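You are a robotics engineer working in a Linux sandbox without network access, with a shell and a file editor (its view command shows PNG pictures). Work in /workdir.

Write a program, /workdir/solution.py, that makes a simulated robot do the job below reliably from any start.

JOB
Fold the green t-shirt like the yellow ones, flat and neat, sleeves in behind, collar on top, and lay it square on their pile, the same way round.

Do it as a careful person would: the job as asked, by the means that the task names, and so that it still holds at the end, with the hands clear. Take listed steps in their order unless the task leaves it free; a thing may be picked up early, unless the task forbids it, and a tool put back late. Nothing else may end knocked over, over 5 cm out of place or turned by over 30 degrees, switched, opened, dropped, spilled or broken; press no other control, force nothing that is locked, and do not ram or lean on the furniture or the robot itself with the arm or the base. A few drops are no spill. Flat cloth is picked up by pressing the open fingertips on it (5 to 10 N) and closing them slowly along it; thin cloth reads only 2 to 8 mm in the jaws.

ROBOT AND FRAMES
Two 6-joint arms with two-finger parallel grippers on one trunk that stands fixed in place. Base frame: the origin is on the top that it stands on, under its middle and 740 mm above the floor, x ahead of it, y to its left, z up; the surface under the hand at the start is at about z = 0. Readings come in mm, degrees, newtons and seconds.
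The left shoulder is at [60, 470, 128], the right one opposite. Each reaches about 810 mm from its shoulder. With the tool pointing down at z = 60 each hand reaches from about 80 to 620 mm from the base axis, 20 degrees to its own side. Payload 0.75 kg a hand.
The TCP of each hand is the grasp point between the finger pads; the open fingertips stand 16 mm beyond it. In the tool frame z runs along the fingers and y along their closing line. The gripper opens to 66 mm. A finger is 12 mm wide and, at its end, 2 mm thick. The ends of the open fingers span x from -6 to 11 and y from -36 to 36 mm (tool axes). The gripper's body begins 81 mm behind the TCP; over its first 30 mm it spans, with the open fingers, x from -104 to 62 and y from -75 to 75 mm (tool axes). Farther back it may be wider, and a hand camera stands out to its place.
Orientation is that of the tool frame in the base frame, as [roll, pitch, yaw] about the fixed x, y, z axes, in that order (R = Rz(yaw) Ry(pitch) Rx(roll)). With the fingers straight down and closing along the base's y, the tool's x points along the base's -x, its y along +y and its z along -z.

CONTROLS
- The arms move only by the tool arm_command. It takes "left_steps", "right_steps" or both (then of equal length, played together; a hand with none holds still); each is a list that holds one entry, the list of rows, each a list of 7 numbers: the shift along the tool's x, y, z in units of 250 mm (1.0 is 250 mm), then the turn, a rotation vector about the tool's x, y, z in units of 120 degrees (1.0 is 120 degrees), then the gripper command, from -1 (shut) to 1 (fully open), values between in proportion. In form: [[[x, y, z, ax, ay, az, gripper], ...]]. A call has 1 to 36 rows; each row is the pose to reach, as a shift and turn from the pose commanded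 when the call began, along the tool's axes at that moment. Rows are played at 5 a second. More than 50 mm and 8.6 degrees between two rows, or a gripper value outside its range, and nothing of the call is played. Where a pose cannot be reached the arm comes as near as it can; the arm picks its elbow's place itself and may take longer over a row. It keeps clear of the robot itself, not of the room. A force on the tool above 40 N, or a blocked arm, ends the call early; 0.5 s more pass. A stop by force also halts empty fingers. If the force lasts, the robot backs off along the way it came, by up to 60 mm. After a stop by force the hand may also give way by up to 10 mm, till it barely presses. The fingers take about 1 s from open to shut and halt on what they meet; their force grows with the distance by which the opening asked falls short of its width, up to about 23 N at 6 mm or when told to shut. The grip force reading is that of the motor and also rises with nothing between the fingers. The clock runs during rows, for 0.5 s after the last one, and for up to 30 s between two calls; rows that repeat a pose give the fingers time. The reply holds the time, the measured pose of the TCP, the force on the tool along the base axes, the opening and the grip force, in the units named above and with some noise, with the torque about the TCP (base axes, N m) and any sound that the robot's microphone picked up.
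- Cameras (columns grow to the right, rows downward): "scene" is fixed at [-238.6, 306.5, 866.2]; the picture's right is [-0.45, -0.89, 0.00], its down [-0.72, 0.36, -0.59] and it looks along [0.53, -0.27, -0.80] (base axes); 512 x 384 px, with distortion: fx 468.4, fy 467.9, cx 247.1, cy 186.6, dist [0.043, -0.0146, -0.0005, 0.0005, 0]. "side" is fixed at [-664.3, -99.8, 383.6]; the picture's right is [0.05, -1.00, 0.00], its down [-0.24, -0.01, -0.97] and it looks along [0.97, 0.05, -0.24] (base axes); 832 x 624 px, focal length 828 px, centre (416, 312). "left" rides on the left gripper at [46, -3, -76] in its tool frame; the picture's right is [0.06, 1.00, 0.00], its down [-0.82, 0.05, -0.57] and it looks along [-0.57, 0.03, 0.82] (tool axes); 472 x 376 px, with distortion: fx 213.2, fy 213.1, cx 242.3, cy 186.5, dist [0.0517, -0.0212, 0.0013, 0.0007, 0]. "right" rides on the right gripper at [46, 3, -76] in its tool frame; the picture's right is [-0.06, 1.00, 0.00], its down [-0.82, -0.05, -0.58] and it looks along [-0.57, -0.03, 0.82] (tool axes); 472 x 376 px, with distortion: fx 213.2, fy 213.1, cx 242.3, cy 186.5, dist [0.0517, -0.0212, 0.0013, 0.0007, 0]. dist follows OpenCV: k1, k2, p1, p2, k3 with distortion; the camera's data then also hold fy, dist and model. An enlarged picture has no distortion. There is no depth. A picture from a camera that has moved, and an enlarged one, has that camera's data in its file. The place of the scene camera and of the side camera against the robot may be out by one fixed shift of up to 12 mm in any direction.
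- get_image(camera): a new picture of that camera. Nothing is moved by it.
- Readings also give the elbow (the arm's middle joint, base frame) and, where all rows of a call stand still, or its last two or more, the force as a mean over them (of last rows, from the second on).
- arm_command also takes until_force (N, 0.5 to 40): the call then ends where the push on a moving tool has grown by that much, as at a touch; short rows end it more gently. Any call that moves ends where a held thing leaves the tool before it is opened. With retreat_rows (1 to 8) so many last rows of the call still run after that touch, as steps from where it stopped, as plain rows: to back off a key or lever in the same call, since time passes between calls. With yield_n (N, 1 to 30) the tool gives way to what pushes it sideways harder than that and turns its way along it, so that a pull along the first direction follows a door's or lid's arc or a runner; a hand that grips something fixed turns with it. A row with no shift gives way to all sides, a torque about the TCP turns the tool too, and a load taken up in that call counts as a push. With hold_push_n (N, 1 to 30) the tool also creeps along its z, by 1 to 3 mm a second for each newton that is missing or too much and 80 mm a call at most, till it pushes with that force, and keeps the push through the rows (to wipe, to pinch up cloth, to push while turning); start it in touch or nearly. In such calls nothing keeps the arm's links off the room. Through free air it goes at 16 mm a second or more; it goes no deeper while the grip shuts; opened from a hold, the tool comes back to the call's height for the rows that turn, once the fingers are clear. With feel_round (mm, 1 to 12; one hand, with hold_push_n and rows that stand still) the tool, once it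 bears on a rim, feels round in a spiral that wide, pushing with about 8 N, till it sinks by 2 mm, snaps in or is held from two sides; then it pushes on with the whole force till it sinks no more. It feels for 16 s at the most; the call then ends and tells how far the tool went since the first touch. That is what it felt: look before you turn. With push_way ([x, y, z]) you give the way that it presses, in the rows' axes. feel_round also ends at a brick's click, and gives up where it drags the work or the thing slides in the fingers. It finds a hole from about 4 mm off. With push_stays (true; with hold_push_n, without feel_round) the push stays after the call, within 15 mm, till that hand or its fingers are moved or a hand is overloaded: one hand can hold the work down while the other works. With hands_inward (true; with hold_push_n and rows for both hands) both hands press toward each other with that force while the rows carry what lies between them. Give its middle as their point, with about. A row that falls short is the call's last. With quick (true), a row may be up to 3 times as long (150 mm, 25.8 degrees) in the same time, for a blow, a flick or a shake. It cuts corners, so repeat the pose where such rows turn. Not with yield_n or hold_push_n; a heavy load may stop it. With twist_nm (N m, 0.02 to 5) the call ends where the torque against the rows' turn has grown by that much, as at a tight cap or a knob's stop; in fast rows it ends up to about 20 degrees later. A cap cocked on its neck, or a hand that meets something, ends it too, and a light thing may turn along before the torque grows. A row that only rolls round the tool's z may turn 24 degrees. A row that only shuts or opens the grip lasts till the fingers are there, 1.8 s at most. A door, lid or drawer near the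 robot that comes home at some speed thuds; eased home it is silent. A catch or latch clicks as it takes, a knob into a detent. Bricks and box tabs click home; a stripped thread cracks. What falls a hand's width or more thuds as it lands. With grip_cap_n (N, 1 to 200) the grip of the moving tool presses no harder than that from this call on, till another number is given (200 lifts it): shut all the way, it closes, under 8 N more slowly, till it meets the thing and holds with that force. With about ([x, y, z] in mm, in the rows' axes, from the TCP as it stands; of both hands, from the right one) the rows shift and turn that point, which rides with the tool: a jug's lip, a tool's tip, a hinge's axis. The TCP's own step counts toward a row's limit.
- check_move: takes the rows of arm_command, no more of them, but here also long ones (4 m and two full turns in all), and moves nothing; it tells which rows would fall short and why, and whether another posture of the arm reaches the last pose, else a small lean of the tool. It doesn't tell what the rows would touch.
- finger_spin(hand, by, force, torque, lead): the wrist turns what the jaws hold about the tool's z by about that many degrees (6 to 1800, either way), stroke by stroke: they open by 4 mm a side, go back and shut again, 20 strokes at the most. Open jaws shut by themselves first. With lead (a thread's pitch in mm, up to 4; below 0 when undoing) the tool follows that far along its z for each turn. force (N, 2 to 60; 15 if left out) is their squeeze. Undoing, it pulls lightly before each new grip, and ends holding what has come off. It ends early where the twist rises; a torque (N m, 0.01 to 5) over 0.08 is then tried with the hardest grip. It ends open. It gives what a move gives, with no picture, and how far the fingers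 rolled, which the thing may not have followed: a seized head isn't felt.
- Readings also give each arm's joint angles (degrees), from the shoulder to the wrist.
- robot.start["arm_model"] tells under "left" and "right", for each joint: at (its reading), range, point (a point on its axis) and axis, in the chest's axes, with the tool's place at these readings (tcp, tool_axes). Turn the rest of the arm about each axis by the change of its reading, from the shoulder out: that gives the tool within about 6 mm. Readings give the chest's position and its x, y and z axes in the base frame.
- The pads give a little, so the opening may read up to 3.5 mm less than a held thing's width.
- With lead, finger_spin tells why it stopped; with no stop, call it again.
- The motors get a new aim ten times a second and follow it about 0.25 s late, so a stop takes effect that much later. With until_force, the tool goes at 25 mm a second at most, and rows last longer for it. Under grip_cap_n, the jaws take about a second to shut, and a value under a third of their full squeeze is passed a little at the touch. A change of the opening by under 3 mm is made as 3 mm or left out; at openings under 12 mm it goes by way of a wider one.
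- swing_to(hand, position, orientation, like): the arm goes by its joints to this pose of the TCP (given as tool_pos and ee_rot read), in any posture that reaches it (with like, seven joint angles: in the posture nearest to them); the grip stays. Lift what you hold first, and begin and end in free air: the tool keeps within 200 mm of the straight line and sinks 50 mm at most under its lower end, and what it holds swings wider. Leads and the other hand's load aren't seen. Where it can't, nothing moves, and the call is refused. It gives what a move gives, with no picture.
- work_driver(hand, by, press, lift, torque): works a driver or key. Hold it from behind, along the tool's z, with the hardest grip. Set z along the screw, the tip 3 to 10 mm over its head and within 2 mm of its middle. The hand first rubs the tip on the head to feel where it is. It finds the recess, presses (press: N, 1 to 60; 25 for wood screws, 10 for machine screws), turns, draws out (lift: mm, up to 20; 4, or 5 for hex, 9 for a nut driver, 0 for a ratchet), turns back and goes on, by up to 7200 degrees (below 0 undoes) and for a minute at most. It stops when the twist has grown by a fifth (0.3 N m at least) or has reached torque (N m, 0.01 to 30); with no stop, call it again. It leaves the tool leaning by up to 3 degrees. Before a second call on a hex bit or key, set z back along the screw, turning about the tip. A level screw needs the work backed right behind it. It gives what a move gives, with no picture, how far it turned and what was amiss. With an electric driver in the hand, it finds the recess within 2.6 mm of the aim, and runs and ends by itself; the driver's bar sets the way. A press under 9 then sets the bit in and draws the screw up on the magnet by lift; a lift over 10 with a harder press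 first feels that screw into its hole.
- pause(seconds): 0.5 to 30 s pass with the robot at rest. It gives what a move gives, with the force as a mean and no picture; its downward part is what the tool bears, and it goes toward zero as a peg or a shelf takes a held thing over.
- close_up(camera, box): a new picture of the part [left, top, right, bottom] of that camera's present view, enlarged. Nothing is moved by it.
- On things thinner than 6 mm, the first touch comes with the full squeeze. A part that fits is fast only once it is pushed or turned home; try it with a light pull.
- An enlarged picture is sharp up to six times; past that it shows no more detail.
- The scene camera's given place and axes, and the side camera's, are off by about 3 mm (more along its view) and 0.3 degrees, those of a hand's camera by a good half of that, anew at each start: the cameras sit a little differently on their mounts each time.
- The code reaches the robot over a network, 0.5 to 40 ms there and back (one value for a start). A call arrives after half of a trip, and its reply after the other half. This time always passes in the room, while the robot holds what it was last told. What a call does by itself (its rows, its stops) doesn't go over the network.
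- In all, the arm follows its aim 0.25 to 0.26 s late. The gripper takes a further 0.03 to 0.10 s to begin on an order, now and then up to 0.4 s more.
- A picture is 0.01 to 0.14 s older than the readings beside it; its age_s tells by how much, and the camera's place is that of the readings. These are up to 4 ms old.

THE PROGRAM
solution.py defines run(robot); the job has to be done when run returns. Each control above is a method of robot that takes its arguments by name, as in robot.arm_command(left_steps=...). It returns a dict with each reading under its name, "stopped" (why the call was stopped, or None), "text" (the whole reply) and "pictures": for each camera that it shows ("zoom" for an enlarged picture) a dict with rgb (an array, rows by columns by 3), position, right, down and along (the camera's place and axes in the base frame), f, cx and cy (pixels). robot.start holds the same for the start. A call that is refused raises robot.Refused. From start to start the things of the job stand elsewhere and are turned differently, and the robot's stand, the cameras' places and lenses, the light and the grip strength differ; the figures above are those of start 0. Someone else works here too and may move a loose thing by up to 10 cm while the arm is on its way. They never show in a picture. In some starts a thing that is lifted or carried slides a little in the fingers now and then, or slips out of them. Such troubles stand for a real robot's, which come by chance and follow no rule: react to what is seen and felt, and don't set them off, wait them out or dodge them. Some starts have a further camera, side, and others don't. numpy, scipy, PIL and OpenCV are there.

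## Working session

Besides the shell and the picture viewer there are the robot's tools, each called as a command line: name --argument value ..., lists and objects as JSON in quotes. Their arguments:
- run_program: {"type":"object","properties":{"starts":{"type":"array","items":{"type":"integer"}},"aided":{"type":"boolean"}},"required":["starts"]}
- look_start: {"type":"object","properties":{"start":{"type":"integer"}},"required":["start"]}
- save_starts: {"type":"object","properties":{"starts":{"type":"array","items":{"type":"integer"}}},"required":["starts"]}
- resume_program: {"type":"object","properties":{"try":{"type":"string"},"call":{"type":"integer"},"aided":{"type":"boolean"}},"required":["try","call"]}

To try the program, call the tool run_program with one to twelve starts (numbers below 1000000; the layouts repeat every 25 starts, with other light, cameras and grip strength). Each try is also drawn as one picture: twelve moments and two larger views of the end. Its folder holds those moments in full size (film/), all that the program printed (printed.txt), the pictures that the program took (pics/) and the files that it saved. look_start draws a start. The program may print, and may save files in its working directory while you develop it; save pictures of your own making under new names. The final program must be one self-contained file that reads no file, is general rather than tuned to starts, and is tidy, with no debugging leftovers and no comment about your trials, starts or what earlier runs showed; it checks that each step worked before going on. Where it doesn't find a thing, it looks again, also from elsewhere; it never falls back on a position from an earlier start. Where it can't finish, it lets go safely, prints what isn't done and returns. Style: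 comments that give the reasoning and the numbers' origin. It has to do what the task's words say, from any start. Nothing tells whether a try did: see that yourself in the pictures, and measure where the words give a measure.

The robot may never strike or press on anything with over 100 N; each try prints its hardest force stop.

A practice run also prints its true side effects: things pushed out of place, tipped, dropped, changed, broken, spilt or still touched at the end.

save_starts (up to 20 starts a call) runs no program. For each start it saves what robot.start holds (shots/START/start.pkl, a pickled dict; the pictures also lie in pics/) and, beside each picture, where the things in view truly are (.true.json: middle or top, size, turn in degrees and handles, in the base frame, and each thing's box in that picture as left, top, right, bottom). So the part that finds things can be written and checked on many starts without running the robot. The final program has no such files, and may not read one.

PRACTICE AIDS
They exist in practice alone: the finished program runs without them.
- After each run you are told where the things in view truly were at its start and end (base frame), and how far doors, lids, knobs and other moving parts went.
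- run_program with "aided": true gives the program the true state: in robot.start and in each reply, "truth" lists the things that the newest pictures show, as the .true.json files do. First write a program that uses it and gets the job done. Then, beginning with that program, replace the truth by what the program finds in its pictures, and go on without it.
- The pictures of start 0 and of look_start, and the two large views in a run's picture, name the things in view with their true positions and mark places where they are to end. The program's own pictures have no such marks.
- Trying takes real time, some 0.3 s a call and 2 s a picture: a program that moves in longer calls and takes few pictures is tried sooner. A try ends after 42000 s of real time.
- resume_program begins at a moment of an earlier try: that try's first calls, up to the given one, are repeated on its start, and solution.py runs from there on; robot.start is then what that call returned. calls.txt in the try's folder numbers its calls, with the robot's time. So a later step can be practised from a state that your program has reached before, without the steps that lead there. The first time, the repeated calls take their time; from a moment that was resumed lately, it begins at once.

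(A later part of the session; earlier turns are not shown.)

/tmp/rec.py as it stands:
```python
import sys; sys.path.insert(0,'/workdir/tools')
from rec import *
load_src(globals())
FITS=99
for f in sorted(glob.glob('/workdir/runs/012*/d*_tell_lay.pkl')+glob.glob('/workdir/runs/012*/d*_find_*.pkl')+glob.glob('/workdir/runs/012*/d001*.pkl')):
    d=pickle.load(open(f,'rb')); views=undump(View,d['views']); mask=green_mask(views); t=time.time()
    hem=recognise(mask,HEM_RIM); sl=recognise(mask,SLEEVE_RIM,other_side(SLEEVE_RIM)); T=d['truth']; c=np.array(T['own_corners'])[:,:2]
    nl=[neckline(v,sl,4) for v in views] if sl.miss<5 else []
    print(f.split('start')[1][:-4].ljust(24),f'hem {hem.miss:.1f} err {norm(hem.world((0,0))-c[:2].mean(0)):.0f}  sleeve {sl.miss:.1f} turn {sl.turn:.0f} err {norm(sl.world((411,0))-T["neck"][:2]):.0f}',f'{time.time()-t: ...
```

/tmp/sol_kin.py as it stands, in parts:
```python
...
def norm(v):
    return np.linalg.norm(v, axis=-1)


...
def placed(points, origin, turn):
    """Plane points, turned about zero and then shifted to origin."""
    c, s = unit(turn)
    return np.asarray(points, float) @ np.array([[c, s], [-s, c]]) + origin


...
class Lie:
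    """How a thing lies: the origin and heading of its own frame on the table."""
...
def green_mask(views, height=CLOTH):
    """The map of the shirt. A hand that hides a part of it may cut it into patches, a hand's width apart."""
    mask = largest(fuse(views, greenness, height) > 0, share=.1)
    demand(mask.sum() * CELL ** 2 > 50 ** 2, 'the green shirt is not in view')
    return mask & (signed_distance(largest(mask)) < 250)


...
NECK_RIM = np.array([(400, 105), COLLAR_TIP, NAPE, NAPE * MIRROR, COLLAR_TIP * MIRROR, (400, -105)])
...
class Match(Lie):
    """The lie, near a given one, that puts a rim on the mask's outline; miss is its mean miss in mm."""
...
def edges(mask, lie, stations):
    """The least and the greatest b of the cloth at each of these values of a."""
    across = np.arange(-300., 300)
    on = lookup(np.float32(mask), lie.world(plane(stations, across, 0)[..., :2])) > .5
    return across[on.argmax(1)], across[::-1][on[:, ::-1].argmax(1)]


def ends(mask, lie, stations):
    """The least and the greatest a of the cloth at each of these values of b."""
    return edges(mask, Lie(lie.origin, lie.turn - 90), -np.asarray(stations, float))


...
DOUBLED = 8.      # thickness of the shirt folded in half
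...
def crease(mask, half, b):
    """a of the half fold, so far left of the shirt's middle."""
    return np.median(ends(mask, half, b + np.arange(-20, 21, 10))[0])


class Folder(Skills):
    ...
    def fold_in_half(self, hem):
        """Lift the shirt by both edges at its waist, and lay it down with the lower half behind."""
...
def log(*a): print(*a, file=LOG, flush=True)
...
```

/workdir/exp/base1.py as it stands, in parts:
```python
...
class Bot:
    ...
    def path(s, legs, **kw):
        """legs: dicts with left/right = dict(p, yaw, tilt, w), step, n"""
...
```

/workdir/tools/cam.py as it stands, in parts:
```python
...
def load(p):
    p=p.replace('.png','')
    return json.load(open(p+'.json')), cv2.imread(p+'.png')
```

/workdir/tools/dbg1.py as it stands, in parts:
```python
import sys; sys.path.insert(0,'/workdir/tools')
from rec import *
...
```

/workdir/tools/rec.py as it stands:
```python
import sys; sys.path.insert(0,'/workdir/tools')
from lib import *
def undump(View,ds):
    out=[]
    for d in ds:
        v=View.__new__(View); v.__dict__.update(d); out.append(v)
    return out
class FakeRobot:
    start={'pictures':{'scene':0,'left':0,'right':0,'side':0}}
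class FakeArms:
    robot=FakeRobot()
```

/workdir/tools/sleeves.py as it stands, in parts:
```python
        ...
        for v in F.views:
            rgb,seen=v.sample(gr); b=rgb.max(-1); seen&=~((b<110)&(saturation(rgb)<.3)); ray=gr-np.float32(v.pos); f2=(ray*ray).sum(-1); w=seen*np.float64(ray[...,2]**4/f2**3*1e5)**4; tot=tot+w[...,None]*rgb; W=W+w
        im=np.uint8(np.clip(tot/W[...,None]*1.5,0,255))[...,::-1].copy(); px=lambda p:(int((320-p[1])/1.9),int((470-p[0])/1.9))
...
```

View /workdir/view/sheet.jpg

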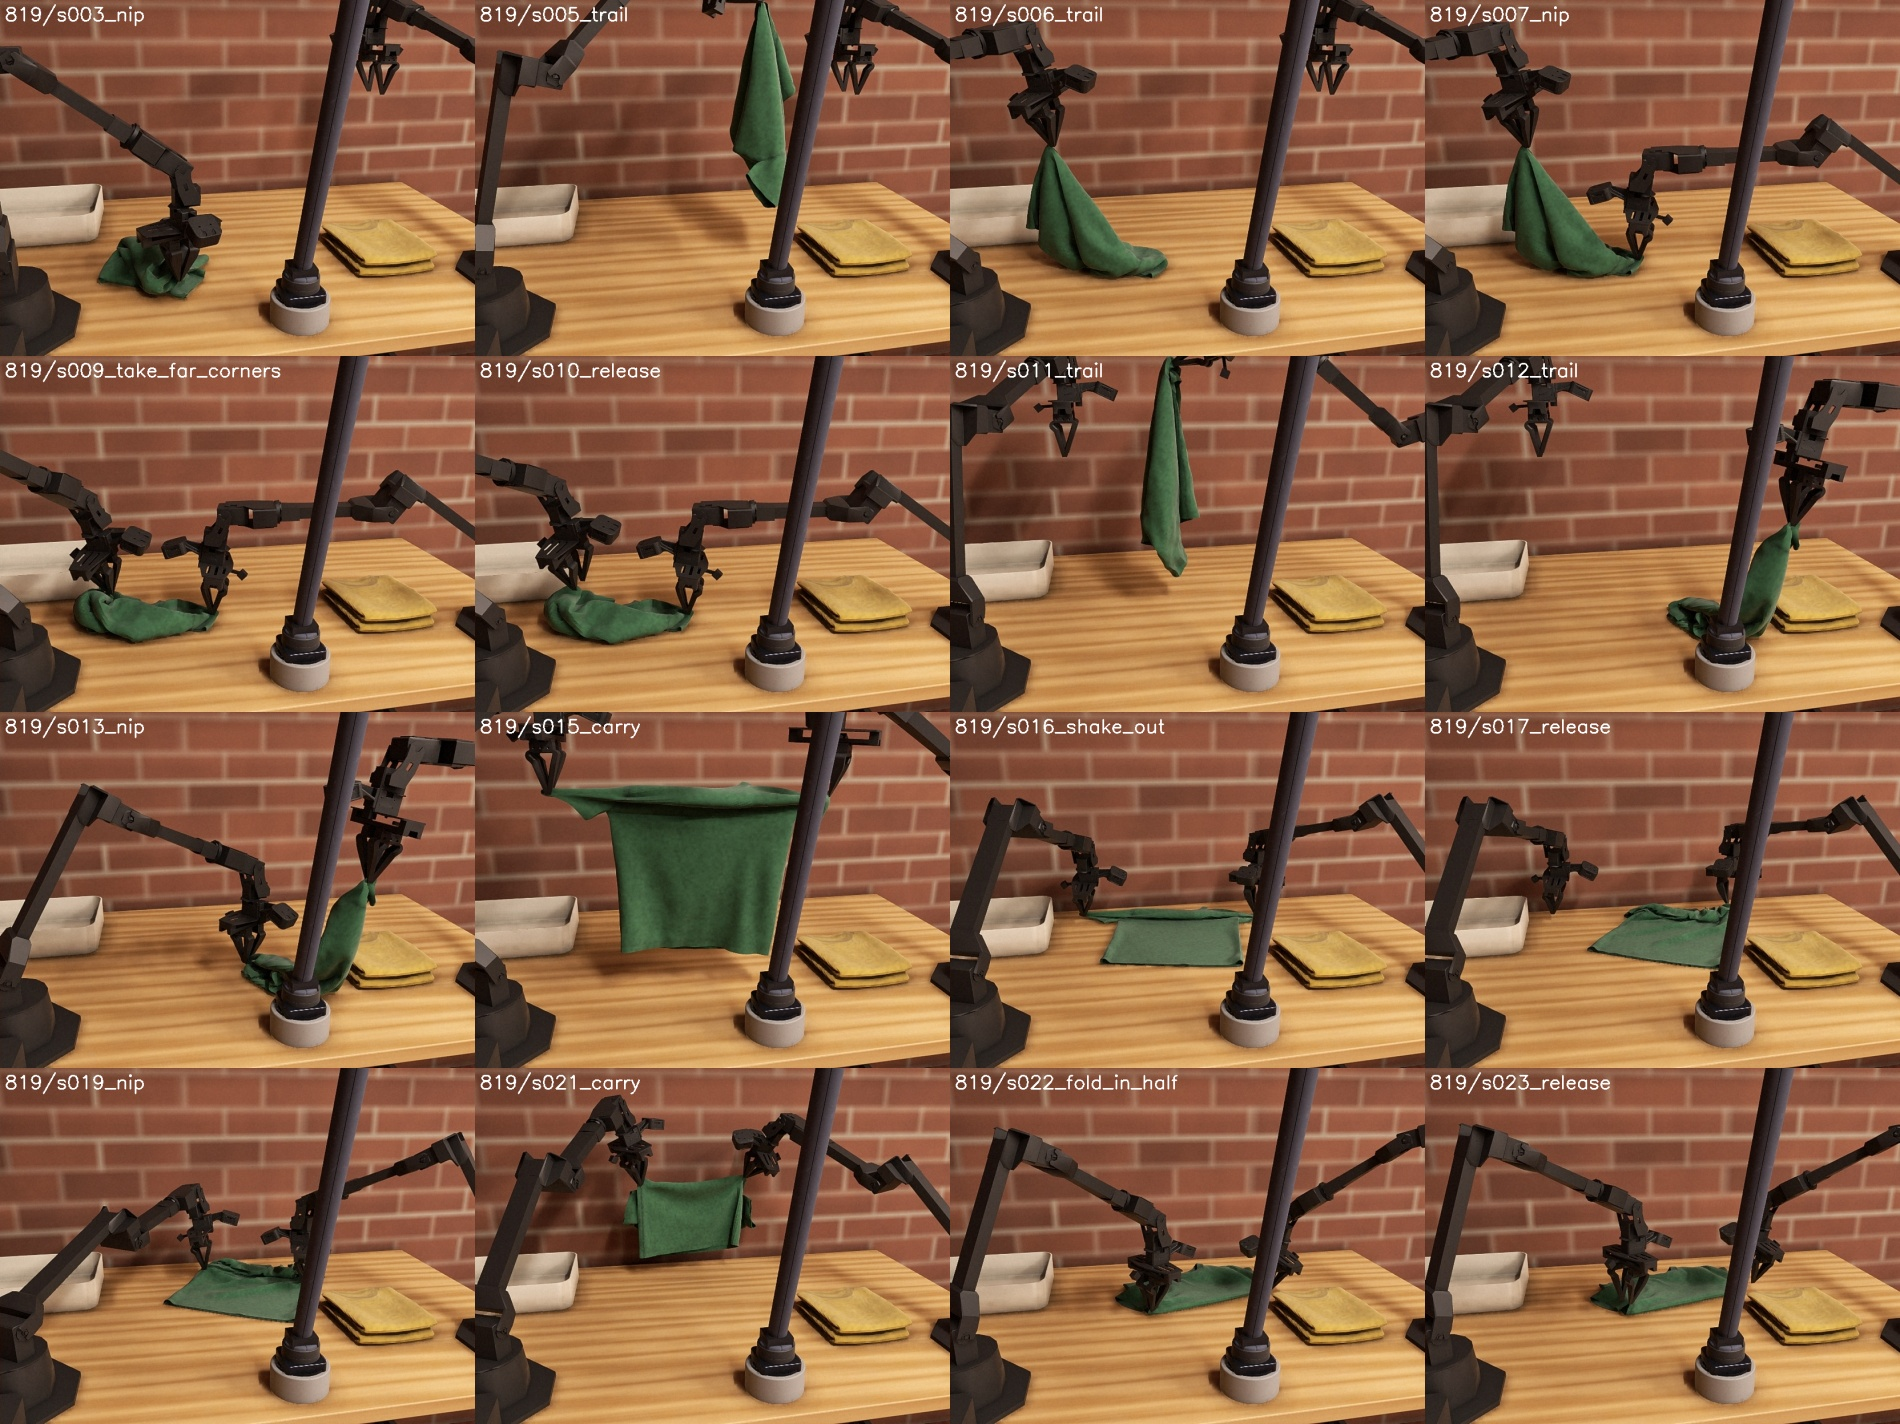

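```bash
cd /workdir; cat > tools/snapback.py <<'EOF'
import sys,re,glob,numpy as np,ast,pickle
for R_ in sys.argv[1:]:
  for run in sorted(glob.glob(f'/workdir/runs/{R_}_start*')):
    L=open(run+'/log.txt').read().split('\n'); S=[]
    for i,l in enumerate(L):
        m=re.search(r'SNAP (\d+) (\w+) corners (\[\[.*\]\]) neck (\[.*?\])',l)
        if m and 'POSES' in L[i+1]:
            v=[np.array(x.split(),float) for x in re.findall(r'\[([-\d. ]+)\]',L[i+1])]
            S.append((m[2],np.array(ast.literal_eval(m[3])+[ast.literal_eval(m[4])]),np.linalg.norm((v[0]-v[2])[:2]),np.linalg.norm((v[4]-v[5])[:2]),re.findall(r' w ([\d.]+)',L[i-1])))
    for k in range(1,len(S)-1):
        if S[k][0] in('shake_out','lay_by_sleeves','fold_in_half') and S[k+1][0]=='release':
            print(run[-3:],f'{S[k][0]:15s} span {S[k][2]:.0f} carry {S[k-1][3]:.0f} laid {S[k][3]:.0f} short {S[k][2]-S[k][3]:3.0f} w',*S[k][4],'moved',np.linalg.norm((S[k+1][1]-S[k][1])[:,:2],axis=1).round().astype(int).tolist())
EOF
python3 tools/snapback.py 021 028 | sort -k2,2 -k10,10n
```

```text
819 fold_in_half    span 303 carry 297 laid 310 short  -7 w 2.8 1.6 moved [2, 0, 0, 1, 1]
808 fold_in_half    span 311 carry 305 laid 315 short  -4 w 1.6 3.6 moved [2, 1, 2, 2, 1]
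823 fold_in_half    span 304 carry 297 laid 308 short  -4 w 2.5 2.7 moved [0, 0, 0, 1, 0]
707 fold_in_half    span 312 carry 305 laid 314 short  -3 w 3.5 2.2 moved [5, 2, 3, 8, 2]
710 fold_in_half    span 317 carry 312 laid 320 short  -3 w 2.6 2.1 moved [9, 3, 1, 4, 5]
711 fold_in_half    span 309 carry 302 laid 312 short  -3 w 2.4 2.4 moved [1, 0, 0, 2, 1]
812 fold_in_half    span 310 carry 301 laid 313 short  -3 w 3.4 2.5 moved [0, 0, 0, 0, 0]
824 fold_in_half    span 307 carry 301 laid 309 short  -3 w 1.9 2.4 moved [0, 2, 3, 3, 1]
704 fold_in_half    span 304 carry 298 laid 306 short  -2 w 2.6 2.7 moved [6, 3, 0, 9, 2]
720 fold_in_half    span 306 carry 300 laid 308 short  -2 w 1.5 2.4 moved [2, 1, 1, 2, 1]
703 fold_in_half    span 304 carry 297 laid 305 short  -1 w 2.3 3.3 moved [0, 1, 2, 3, 1]
718 fold_in_half    span 304 carry 300 laid 306 short  -1 w 2.7 2.4 moved [8, 11, 11, 6, 8]
801 fold_in_half    span 307 carry 299 laid 307 short  -1 w 2.2 4.0 moved [0, 1, 1, 0, 0]
805 fold_in_half    span 314 carry 306 laid 315 short  -1 w 1.8 2.3 moved [5, 3, 3, 8, 4]
812 fold_in_half    span 314 carry 309 laid 315 short  -1 w 3.4 3.1 moved [11, 6, 2, 14, 7]
700 fold_in_half    span 304 carry 296 laid 304 short  -0 w 3.1 2.5 moved [0, 1, 1, 0, 1]
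709 fold_in_half    span 307 carry 300 laid 307 short  -0 w 2.3 2.7 moved [5, 4, 1, 6, 4]
803 fold_in_half    span 304 carry 298 laid 304 short  -0 w 2.1 1.4 moved [4, 0, 1, 3, 1]
806 fold_in_half    span 303 carry 296 laid 303 short   0 w 2.7 2.3 moved [9, 7, 9, 11, 7]
716 fold_in_half    span 305 carry 296 laid 303 short   1 w 3.4 2.5 moved [2, 1, 0, 2, 1]
807 fold_in_half    span 310 carry 303 laid 310 short   1 w 3.0 2.6 moved [4, 3, 4, 1, 3]
807 fold_in_half    span 311 carry 303 laid 309 short   2 w 3.0 4.1 moved [0, 0, 2, 1, 6]
816 fold_in_half    span 316 carry 308 laid 313 short   3 w 1.7 3.3 moved [1, 0, 0, 0, 2]
802 fold_in_half    span 310 carry 302 laid 306 short   4 w 3.4 3.1 moved [4, 1, 0, 3, 2]
713 fold_in_half    span 307 carry 305 laid 302 short   5 w 3.7 2.2 moved [1, 3, 4, 0, 1]
702 fold_in_half    span 309 carry 305 laid 303 short   6 w 2.1 3.5 moved [0, 1, 1, 1, 1]
808 lay_by_sleeves  span 493 carry 487 laid 495 short  -2 w 3.6 3.4 moved [4, 3, 5, 17, 5]
707 lay_by_sleeves  span 493 carry 480 laid 493 short   0 w 2.5 3.5 moved [1, 9, 22, 7, 9]
707 lay_by_sleeves  span 494 carry 485 laid 494 short  -0 w 4.0 2.8 moved [9, 2, 10, 19, 4]
716 lay_by_sleeves  span 494 carry 493 laid 495 short  -0 w 3.2 3.2 moved [1, 2, 13, 9, 1]
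812 lay_by_sleeves  span 494 carry 478 laid 494 short   0 w 3.1 3.1 moved [5, 6, 41, 4, 6]
807 lay_by_sleeves  span 494 carry 490 laid 493 short   1 w 3.3 3.3 moved [3, 5, 9, 7, 2]
703 lay_by_sleeves  span 494 carry 483 laid 492 short   2 w 2.6 2.6 moved [8, 4, 3, 35, 22]
802 lay_by_sleeves  span 493 carry 490 laid 491 short   2 w 3.7 3.1 moved [6, 2, 2, 24, 12]
805 lay_by_sleeves  span 494 carry 480 laid 492 short   2 w 2.9 3.1 moved [4, 4, 7, 10, 3]
816 lay_by_sleeves  span 494 carry 488 laid 491 short   3 w 3.6 3.0 moved [1, 4, 9, 6, 1]
823 lay_by_sleeves  span 494 carry 479 laid 492 short   3 w 3.4 3.0 moved [9, 18, 58, 21, 26]
702 lay_by_sleeves  span 494 carry 495 laid 490 short   4 w 4.6 2.7 moved [3, 11, 31, 24, 13]
824 lay_by_sleeves  span 494 carry 489 laid 490 short   4 w 2.9 3.1 moved [6, 17, 39, 8, 18]
709 lay_by_sleeves  span 493 carry 486 laid 488 short   5 w 3.1 2.7 moved [3, 0, 16, 24, 6]
700 lay_by_sleeves  span 493 carry 482 laid 487 short   6 w 3.4 3.1 moved [6, 29, 75, 13, 41]
716 lay_by_sleeves  span 493 carry 487 laid 487 short   6 w 3.2 3.0 moved [11, 2, 2, 40, 28]
807 lay_by_sleeves  span 494 carry 482 laid 488 short   6 w 3.0 2.6 moved [3, 4, 10, 18, 12]
711 lay_by_sleeves  span 493 carry 481 laid 486 short   7 w 4.1 2.9 moved [1, 7, 21, 7, 3]
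713 lay_by_sleeves  span 493 carry 492 laid 486 short   7 w 3.3 3.3 moved [21, 4, 32, 7, 18]
803 lay_by_sleeves  span 494 carry 481 laid 487 short   7 w 3.2 3.0 moved [7, 15, 51, 18, 23]
710 lay_by_sleeves  span 494 carry 490 laid 485 short   9 w 3.4 3.1 moved [11, 4, 0, 24, 18]
801 lay_by_sleeves  span 494 carry 483 laid 485 short   9 w 3.6 3.6 moved [11, 7, 3, 23, 15]
704 lay_by_sleeves  span 493 carry 481 laid 482 short  11 w 3.8 2.9 moved [10, 22, 63, 33, 30]
713 lay_by_sleeves  span 493 carry 493 laid 482 short  11 w 3.3 3.3 moved [1, 8, 27, 5, 9]
806 lay_by_sleeves  span 494 carry 481 laid 479 short  15 w 3.4 4.6 moved [8, 26, 88, 15, 48]
720 lay_by_sleeves  span 493 carry 474 laid 472 short  21 w 1.8 3.6 moved [36, 16, 20, 197, 91]
803 lay_by_sleeves  span 494 carry 468 laid 466 short  28 w 5.1 4.5 moved [106, 28, 61, 304, 160]
716 shake_out       span 494 carry 499 laid 499 short  -5 w 2.3 3.0 moved [9, 1, 7, 1, 0]
700 shake_out       span 493 carry 488 laid 496 short  -3 w 2.5 2.8 moved [8, 25, 6, 9, 5]
703 shake_out       span 493 carry 484 laid 496 short  -3 w 2.6 1.7 moved [0, 8, 0, 8, 0]
707 shake_out       span 493 carry 486 laid 496 short  -3 w 3.2 3.5 moved [8, 1, 4, 2, 1]
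808 shake_out       span 493 carry 487 laid 495 short  -3 w 1.6 2.5 moved [0, 5, 1, 9, 0]
716 shake_out       span 494 carry 503 laid 495 short  -2 w 2.1 2.5 moved [0, 2, 0, 49, 1]
720 shake_out       span 494 carry 488 laid 495 short  -1 w 2.7 2.1 moved [2, 10, 1, 7, 1]
816 shake_out       span 493 carry 492 laid 495 short  -1 w 2.6 2.6 moved [1, 9, 0, 11, 0]
710 shake_out       span 493 carry 489 laid 492 short   0 w 2.3 3.9 moved [2, 11, 2, 1, 0]
802 shake_out       span 493 carry 493 laid 493 short   0 w 2.5 1.6 moved [1, 5, 0, 5, 1]
805 shake_out       span 494 carry 486 laid 494 short   0 w 1.3 1.6 moved [2, 5, 2, 15, 0]
716 shake_out       span 494 carry 492 laid 493 short   1 w 2.7 2.3 moved [1, 10, 0, 7, 0]
812 shake_out       span 494 carry 491 laid 493 short   1 w 3.4 2.5 moved [25, 25, 16, 10, 12]
823 shake_out       span 494 carry 485 laid 493 short   1 w 2.2 2.2 moved [1, 7, 1, 18, 2]
704 shake_out       span 494 carry 487 laid 492 short   2 w 2.3 1.3 moved [1, 3, 0, 2, 1]
707 shake_out       span 493 carry 491 laid 491 short   2 w 3.0 3.0 moved [6, 7, 20, 6, 6]
711 shake_out       span 493 carry 487 laid 491 short   2 w 3.1 2.4 moved [6, 13, 6, 5, 4]
803 shake_out       span 493 carry 489 laid 491 short   2 w 3.0 3.5 moved [16, 3, 8, 3, 1]
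803 shake_out       span 493 carry 490 laid 491 short   2 w 2.4 2.6 moved [5, 4, 1, 11, 3]
807 shake_out       span 493 carry 489 laid 491 short   2 w 2.2 1.9 moved [4, 10, 2, 11, 5]
801 shake_out       span 494 carry 490 laid 491 short   3 w 1.8 2.2 moved [1, 7, 0, 2, 0]
812 shake_out       span 494 carry 490 laid 490 short   3 w 3.4 3.4 moved [7, 15, 53, 8, 17]
702 shake_out       span 493 carry 493 laid 488 short   4 w 2.7 2.2 moved [1, 7, 0, 2, 1]
709 shake_out       span 493 carry 484 laid 489 short   4 w 4.3 3.5 moved [2, 1, 25, 1, 1]
718 shake_out       span 493 carry 485 laid 489 short   4 w 3.2 3.8 moved [3, 9, 6, 17, 5]
803 shake_out       span 493 carry 487 laid 489 short   4 w 3.5 4.2 moved [9, 0, 4, 0, 2]
824 shake_out       span 493 carry 486 laid 488 short   5 w 2.9 2.9 moved [3, 13, 1, 40, 5]
806 shake_out       span 494 carry 484 laid 488 short   6 w 4.2 3.4 moved [2, 1, 9, 1, 3]
803 shake_out       span 493 carry 484 laid 486 short   7 w 3.2 3.7 moved [14, 26, 39, 19, 29]
713 shake_out       span 493 carry 490 laid 485 short   8 w 2.6 1.9 moved [22, 38, 17, 10, 20]
709 shake_out       span 493 carry 482 laid 482 short  11 w 3.9 2.7 moved [76, 30, 36, 29, 39]
713 shake_out       span 493 carry 490 laid 481 short  12 w 4.1 1.9 moved [5, 38, 4, 18, 5]
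819 shake_out       span 494 carry 484 laid 475 short  18 w 3.4 3.4 moved [72, 15, 24, 195, 142]
807 shake_out       span 493 carry 479 laid 474 short  19 w 2.6 4.4 moved [15, 5, 139, 19, 15]
```

```bash
cd /workdir; cat > tools/off6.py <<'EOF'
import sys; sys.path.insert(0,'/workdir/tools')
from dbg1 import *
for R_ in sys.argv[1:]:
  for f in sorted(glob.glob(f'/workdir/runs/{R_}_start*/d*fold_in_half.pkl')):
    d=pickle.load(open(f,'rb')); mask=green_mask(undump(View,d['views']),DOUBLED); t=d['truth']
    if d['out']: half=Lie(*d['out'][1:3]); miss=d['out'][4]['miss']
    else:
        n=np.array(t['neck'][:2]); half=min((Match(mask,NECK_RIM,Lie(n-placed((411,0),0,tt),tt)) for tt in (15,30,45)),key=lambda m:m.miss); miss=half.miss
    far=ends(mask,half,np.arange(-64,65,4))[1]; c=[crease(mask,half,s*100) for s in(-1,1)]; e=edges(mask,half,max(c)+np.array([12,18,24]))
    print(f.split('start')[1][:8],'miss %.1f'%miss,'hollow %.0f'%(min(far[:8].max(),far[-8:].max())-np.median(far[12:21])),'crease',c,'edges',np.median(e,1),'mid %.0f width %.0f'%(np.median(e,1).mean(),np.ptp(np.median(e,1))))
EOF
python3 tools/off6.py 021 028 | sed 's/np.float64//g'; for d in runs/028_*; do echo ${d: -3} $(awk '/> take_fold_line/{f=1} f{print}' $d/log.txt | grep -E "SNAP.*(release|end)" | grep -oE "top [0-9.]+" | tail -2); done; awk '/> pat/{f=1} f{print} /> flaws/{if(f)exit}' runs/028_start801/log.txt | cut -c1-200
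```

```text
700/d025 miss 3.1 hollow 0 crease [(195.0), (190.0)] edges [-166.  158.] mid -4 width 324
702/d025 miss 2.2 hollow 0 crease [(187.0), (186.0)] edges [-161.  164.] mid 2 width 325
703/d025 miss 2.3 hollow 0 crease [(186.0), (182.0)] edges [-156.  170.] mid 7 width 326
704/d025 miss 2.1 hollow 0 crease [(190.0), (177.0)] edges [-160.  155.] mid -2 width 315
707/d047 miss 1.5 hollow 0 crease [(190.0), (198.0)] edges [-157.  163.] mid 3 width 320
709/d050 miss 1.9 hollow 0 crease [(196.0), (192.0)] edges [-162.  160.] mid -1 width 322
710/d025 miss 2.6 hollow 0 crease [(189.0), (187.0)] edges [-155.  165.] mid 5 width 320
711/d025 miss 1.9 hollow 0 crease [(197.0), (186.0)] edges [-160.  162.] mid 1 width 322
713/d043 miss 2.0 hollow 0 crease [(188.0), (194.0)] edges [-159.  168.] mid 4 width 327
716/d025 miss 2.2 hollow 0 crease [(192.0), (185.0)] edges [-165.  159.] mid -3 width 324
718/d025 miss 2.3 hollow 0 crease [(191.0), (189.0)] edges [-165.  148.] mid -8 width 313
720/d025 miss 2.8 hollow 0 crease [(186.0), (186.0)] edges [-143.  165.] mid 11 width 308
801/d027 miss 1.6 hollow 0 crease [(201.0), (198.0)] edges [-165.  161.] mid -2 width 326
802/d025 miss 1.7 hollow 0 crease [(192.0), (191.0)] edges [-164.  162.] mid -1 width 326
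803/d025 miss 5.1 hollow 0 crease [(176.0), (207.0)] edges [-153.  144.] mid -4 width 297
805/d025 miss 3.9 hollow 0 crease [(193.0), (191.0)] edges [-136.  178.] mid 21 width 314
806/d031 miss 1.6 hollow 0 crease [(199.0), (192.0)] edges [-151.  166.] mid 8 width 317
807/d025 miss 4.1 hollow 0 crease [(196.0), (206.0)] edges [-155.  135.] mid -10 width 290
807/d055 miss 0.9 hollow 0 crease [(200.0), (194.0)] edges [-160.  158.] mid -1 width 318
808/d025 miss 3.1 hollow 0 crease [(198.0), (191.0)] edges [-154.  167.] mid 6 width 321
812/d025 miss 1.6 hollow 0 crease [(193.0), (196.0)] edges [-153.  163.] mid 5 width 316
812/d059 miss 3.6 hollow 0 crease [(95.0), (100.0)] edges [-219.   87.] mid -66 width 306
816/d027 miss 2.7 hollow 0 crease [(199.0), (191.0)] edges [-161.  159.] mid -1 width 320
819/d025 miss 4.4 hollow 0 crease [(188.0), (195.0)] edges [-132.  190.] mid 29 width 322
823/d025 miss 2.0 hollow 0 crease [(203.0), (192.0)] edges [-163.  158.] mid -2 width 321
824/d025 miss 2.7 hollow 0 crease [(189.0), (193.0)] edges [-145.  169.] mid 12 width 314
801 top 85.0 top 80.0
802 top 86.0 top 81.0
803
805 top 92.0 top 79.0
806 top 74.0 top 272.0
807
808 top 79.0 top 77.0
812
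816 top 89.0 top 76.0
819 top 75.0 top 73.0
823 top 84.0 top 75.0
824 top 92.0 top 80.0
      > pat (right,[  79. -348.   44.],27.6,[  1. -13.]) t=230 real=4667
        #185 t=232.5 rows 9 real 7 r [  70. -332.  126.] w 4.3 g 0.0 Fz 1 
        #186 t=233.3 rows 1 real 2 r [  70. -332.  113.] w 4.3 g 0.1 Fz 4 
        #187 t=236.1 rows 5 real 69 r [  74. -342.   67.] w 4.0 g 0.0 Fz 4 
        #188 t=237.2 rows 3 real 30 r [  69. -346.  126.] w 4.0 g 0.2 Fz -4 
      > pat (right,[ 138. -317.   44.],27.6,[ 3. -5.]) t=237 real=4775
        #189 t=238.7 rows 4 real 4 r [ 124. -313.  123.] w 4.0 g 0.0 Fz -2 
        #190 t=239.4 rows 1 real 2 r [ 127. -308.  112.] w 4.0 g 0.1 Fz 2 
        #191 t=241.8 rows 5 real 64 r [ 132. -312.   65.] w 4.0 g 0.0 Fz 13 
        #192 t=243.0 rows 3 real 34 r [ 127. -316.  123.] w 4.0 g 0.1 Fz -5 
      > pat (right,[ 157. -153.   44.],27.6,[-4.  7.]) t=243 real=4879
        #193 t=244.7 rows 6 real 5 r [ 158. -164.  123.] w 4.0 g 0.0 Fz -1 
        #194 t=245.4 rows 1 real 2 r [ 159. -160.  112.] w 4.0 g 0.0 Fz 3 
        #195 t=247.9 rows 5 real 34 r [ 158. -154.   66.] w 4.0 g 0.1 Fz 9 
        #196 t=249.0 rows 3 real 34 r [ 153. -156.  119.] w 4.0 g 0.1 Fz -4 
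  > flaws () t=249 real=4954
```

```bash
cd /workdir; sed -i 's/far=ends(mask,half,np.arange(-64,65,4))\[1\]/far=ends(mask,Lie(half.world((400,0)),half.turn),np.arange(-64,65,4))[1]/' tools/off6.py; python3 tools/off6.py 021 028 | cut -c1-30 | paste - - -; sed -n 255,275p src/i_job.py
```

```text
700/d025 miss 3.1 hollow 9 cre	702/d025 miss 2.2 hollow 9 cre	703/d025 miss 2.3 hollow 11 cr
704/d025 miss 2.1 hollow 13 cr	707/d047 miss 1.5 hollow 13 cr	709/d050 miss 1.9 hollow 12 cr
710/d025 miss 2.6 hollow 10 cr	711/d025 miss 1.9 hollow 10 cr	713/d043 miss 2.0 hollow 12 cr
716/d025 miss 2.2 hollow 11 cr	718/d025 miss 2.3 hollow 9 cre	720/d025 miss 2.8 hollow 7 cre
801/d027 miss 1.6 hollow 11 cr	802/d025 miss 1.7 hollow 10 cr	803/d025 miss 5.1 hollow -5 cr
805/d025 miss 3.9 hollow 4 cre	806/d031 miss 1.6 hollow 11 cr	807/d025 miss 4.1 hollow 0 cre
807/d055 miss 0.9 hollow 16 cr	808/d025 miss 3.1 hollow 8 cre	812/d025 miss 1.6 hollow 11 cr
812/d059 miss 3.6 hollow 2 cre	816/d027 miss 2.7 hollow 10 cr	819/d025 miss 4.4 hollow 10 cr
823/d025 miss 2.0 hollow 12 cr	824/d025 miss 2.7 hollow 8 cre	
        views = [view for end in (-1, 1)
                 for view in self.look_at(R, pile.origin + end * 50 * unit(azimuth(R, pile.origin)), 400)]
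        self.rest(R)
        return views + self.pictures('scene')

    def flaws(self):
        """What is amiss with the shirt on the pile, by the measures of a neat fold."""
        pile, self.views = self.room.pile, self.look_at_pile()
        above = [view for view in self.views if view.camera in HANDS]
        mask = largest(green_mask(above, pile.top + .6 * THICK))
        demand(mask[self.room.to_pile < 0].mean() > .5, 'it does not lie on the pile')
        low, high = (f(pile.own(spots(mask)), 0) for f in (np.min, np.max))
        right, left = np.median(edges(mask, pile, np.arange(-.4, .31, .05) * FOLDED[0]), 1)
        near = np.median(ends(mask, pile, np.arange(-.4, .41, .05) * FOLDED[1])[0])
        collar = Match(mask, COLLAR_RIM, Lie(pile.world((high[0] - COLLAR_TIP[0], 0)), pile.turn))
        far, middle = pile.own(collar.world(COLLAR_TIP * (1, 0)))
        # Yellow that shows well beside the packet means that the pile is no longer where it was.
        yellow = largest((fuse(above, yellowness, pile.top - THICK / 3) > 0) & (self.room.to_pile < 70), 9)
        found = {
            'its edges are off those of the pile': (abs(np.r_[low + FOLDED / 2, high - FOLDED / 2]).max() > NEAT
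                                                    or (signed_distance(mask)[yellow] > NEAT + 20).any()),
```

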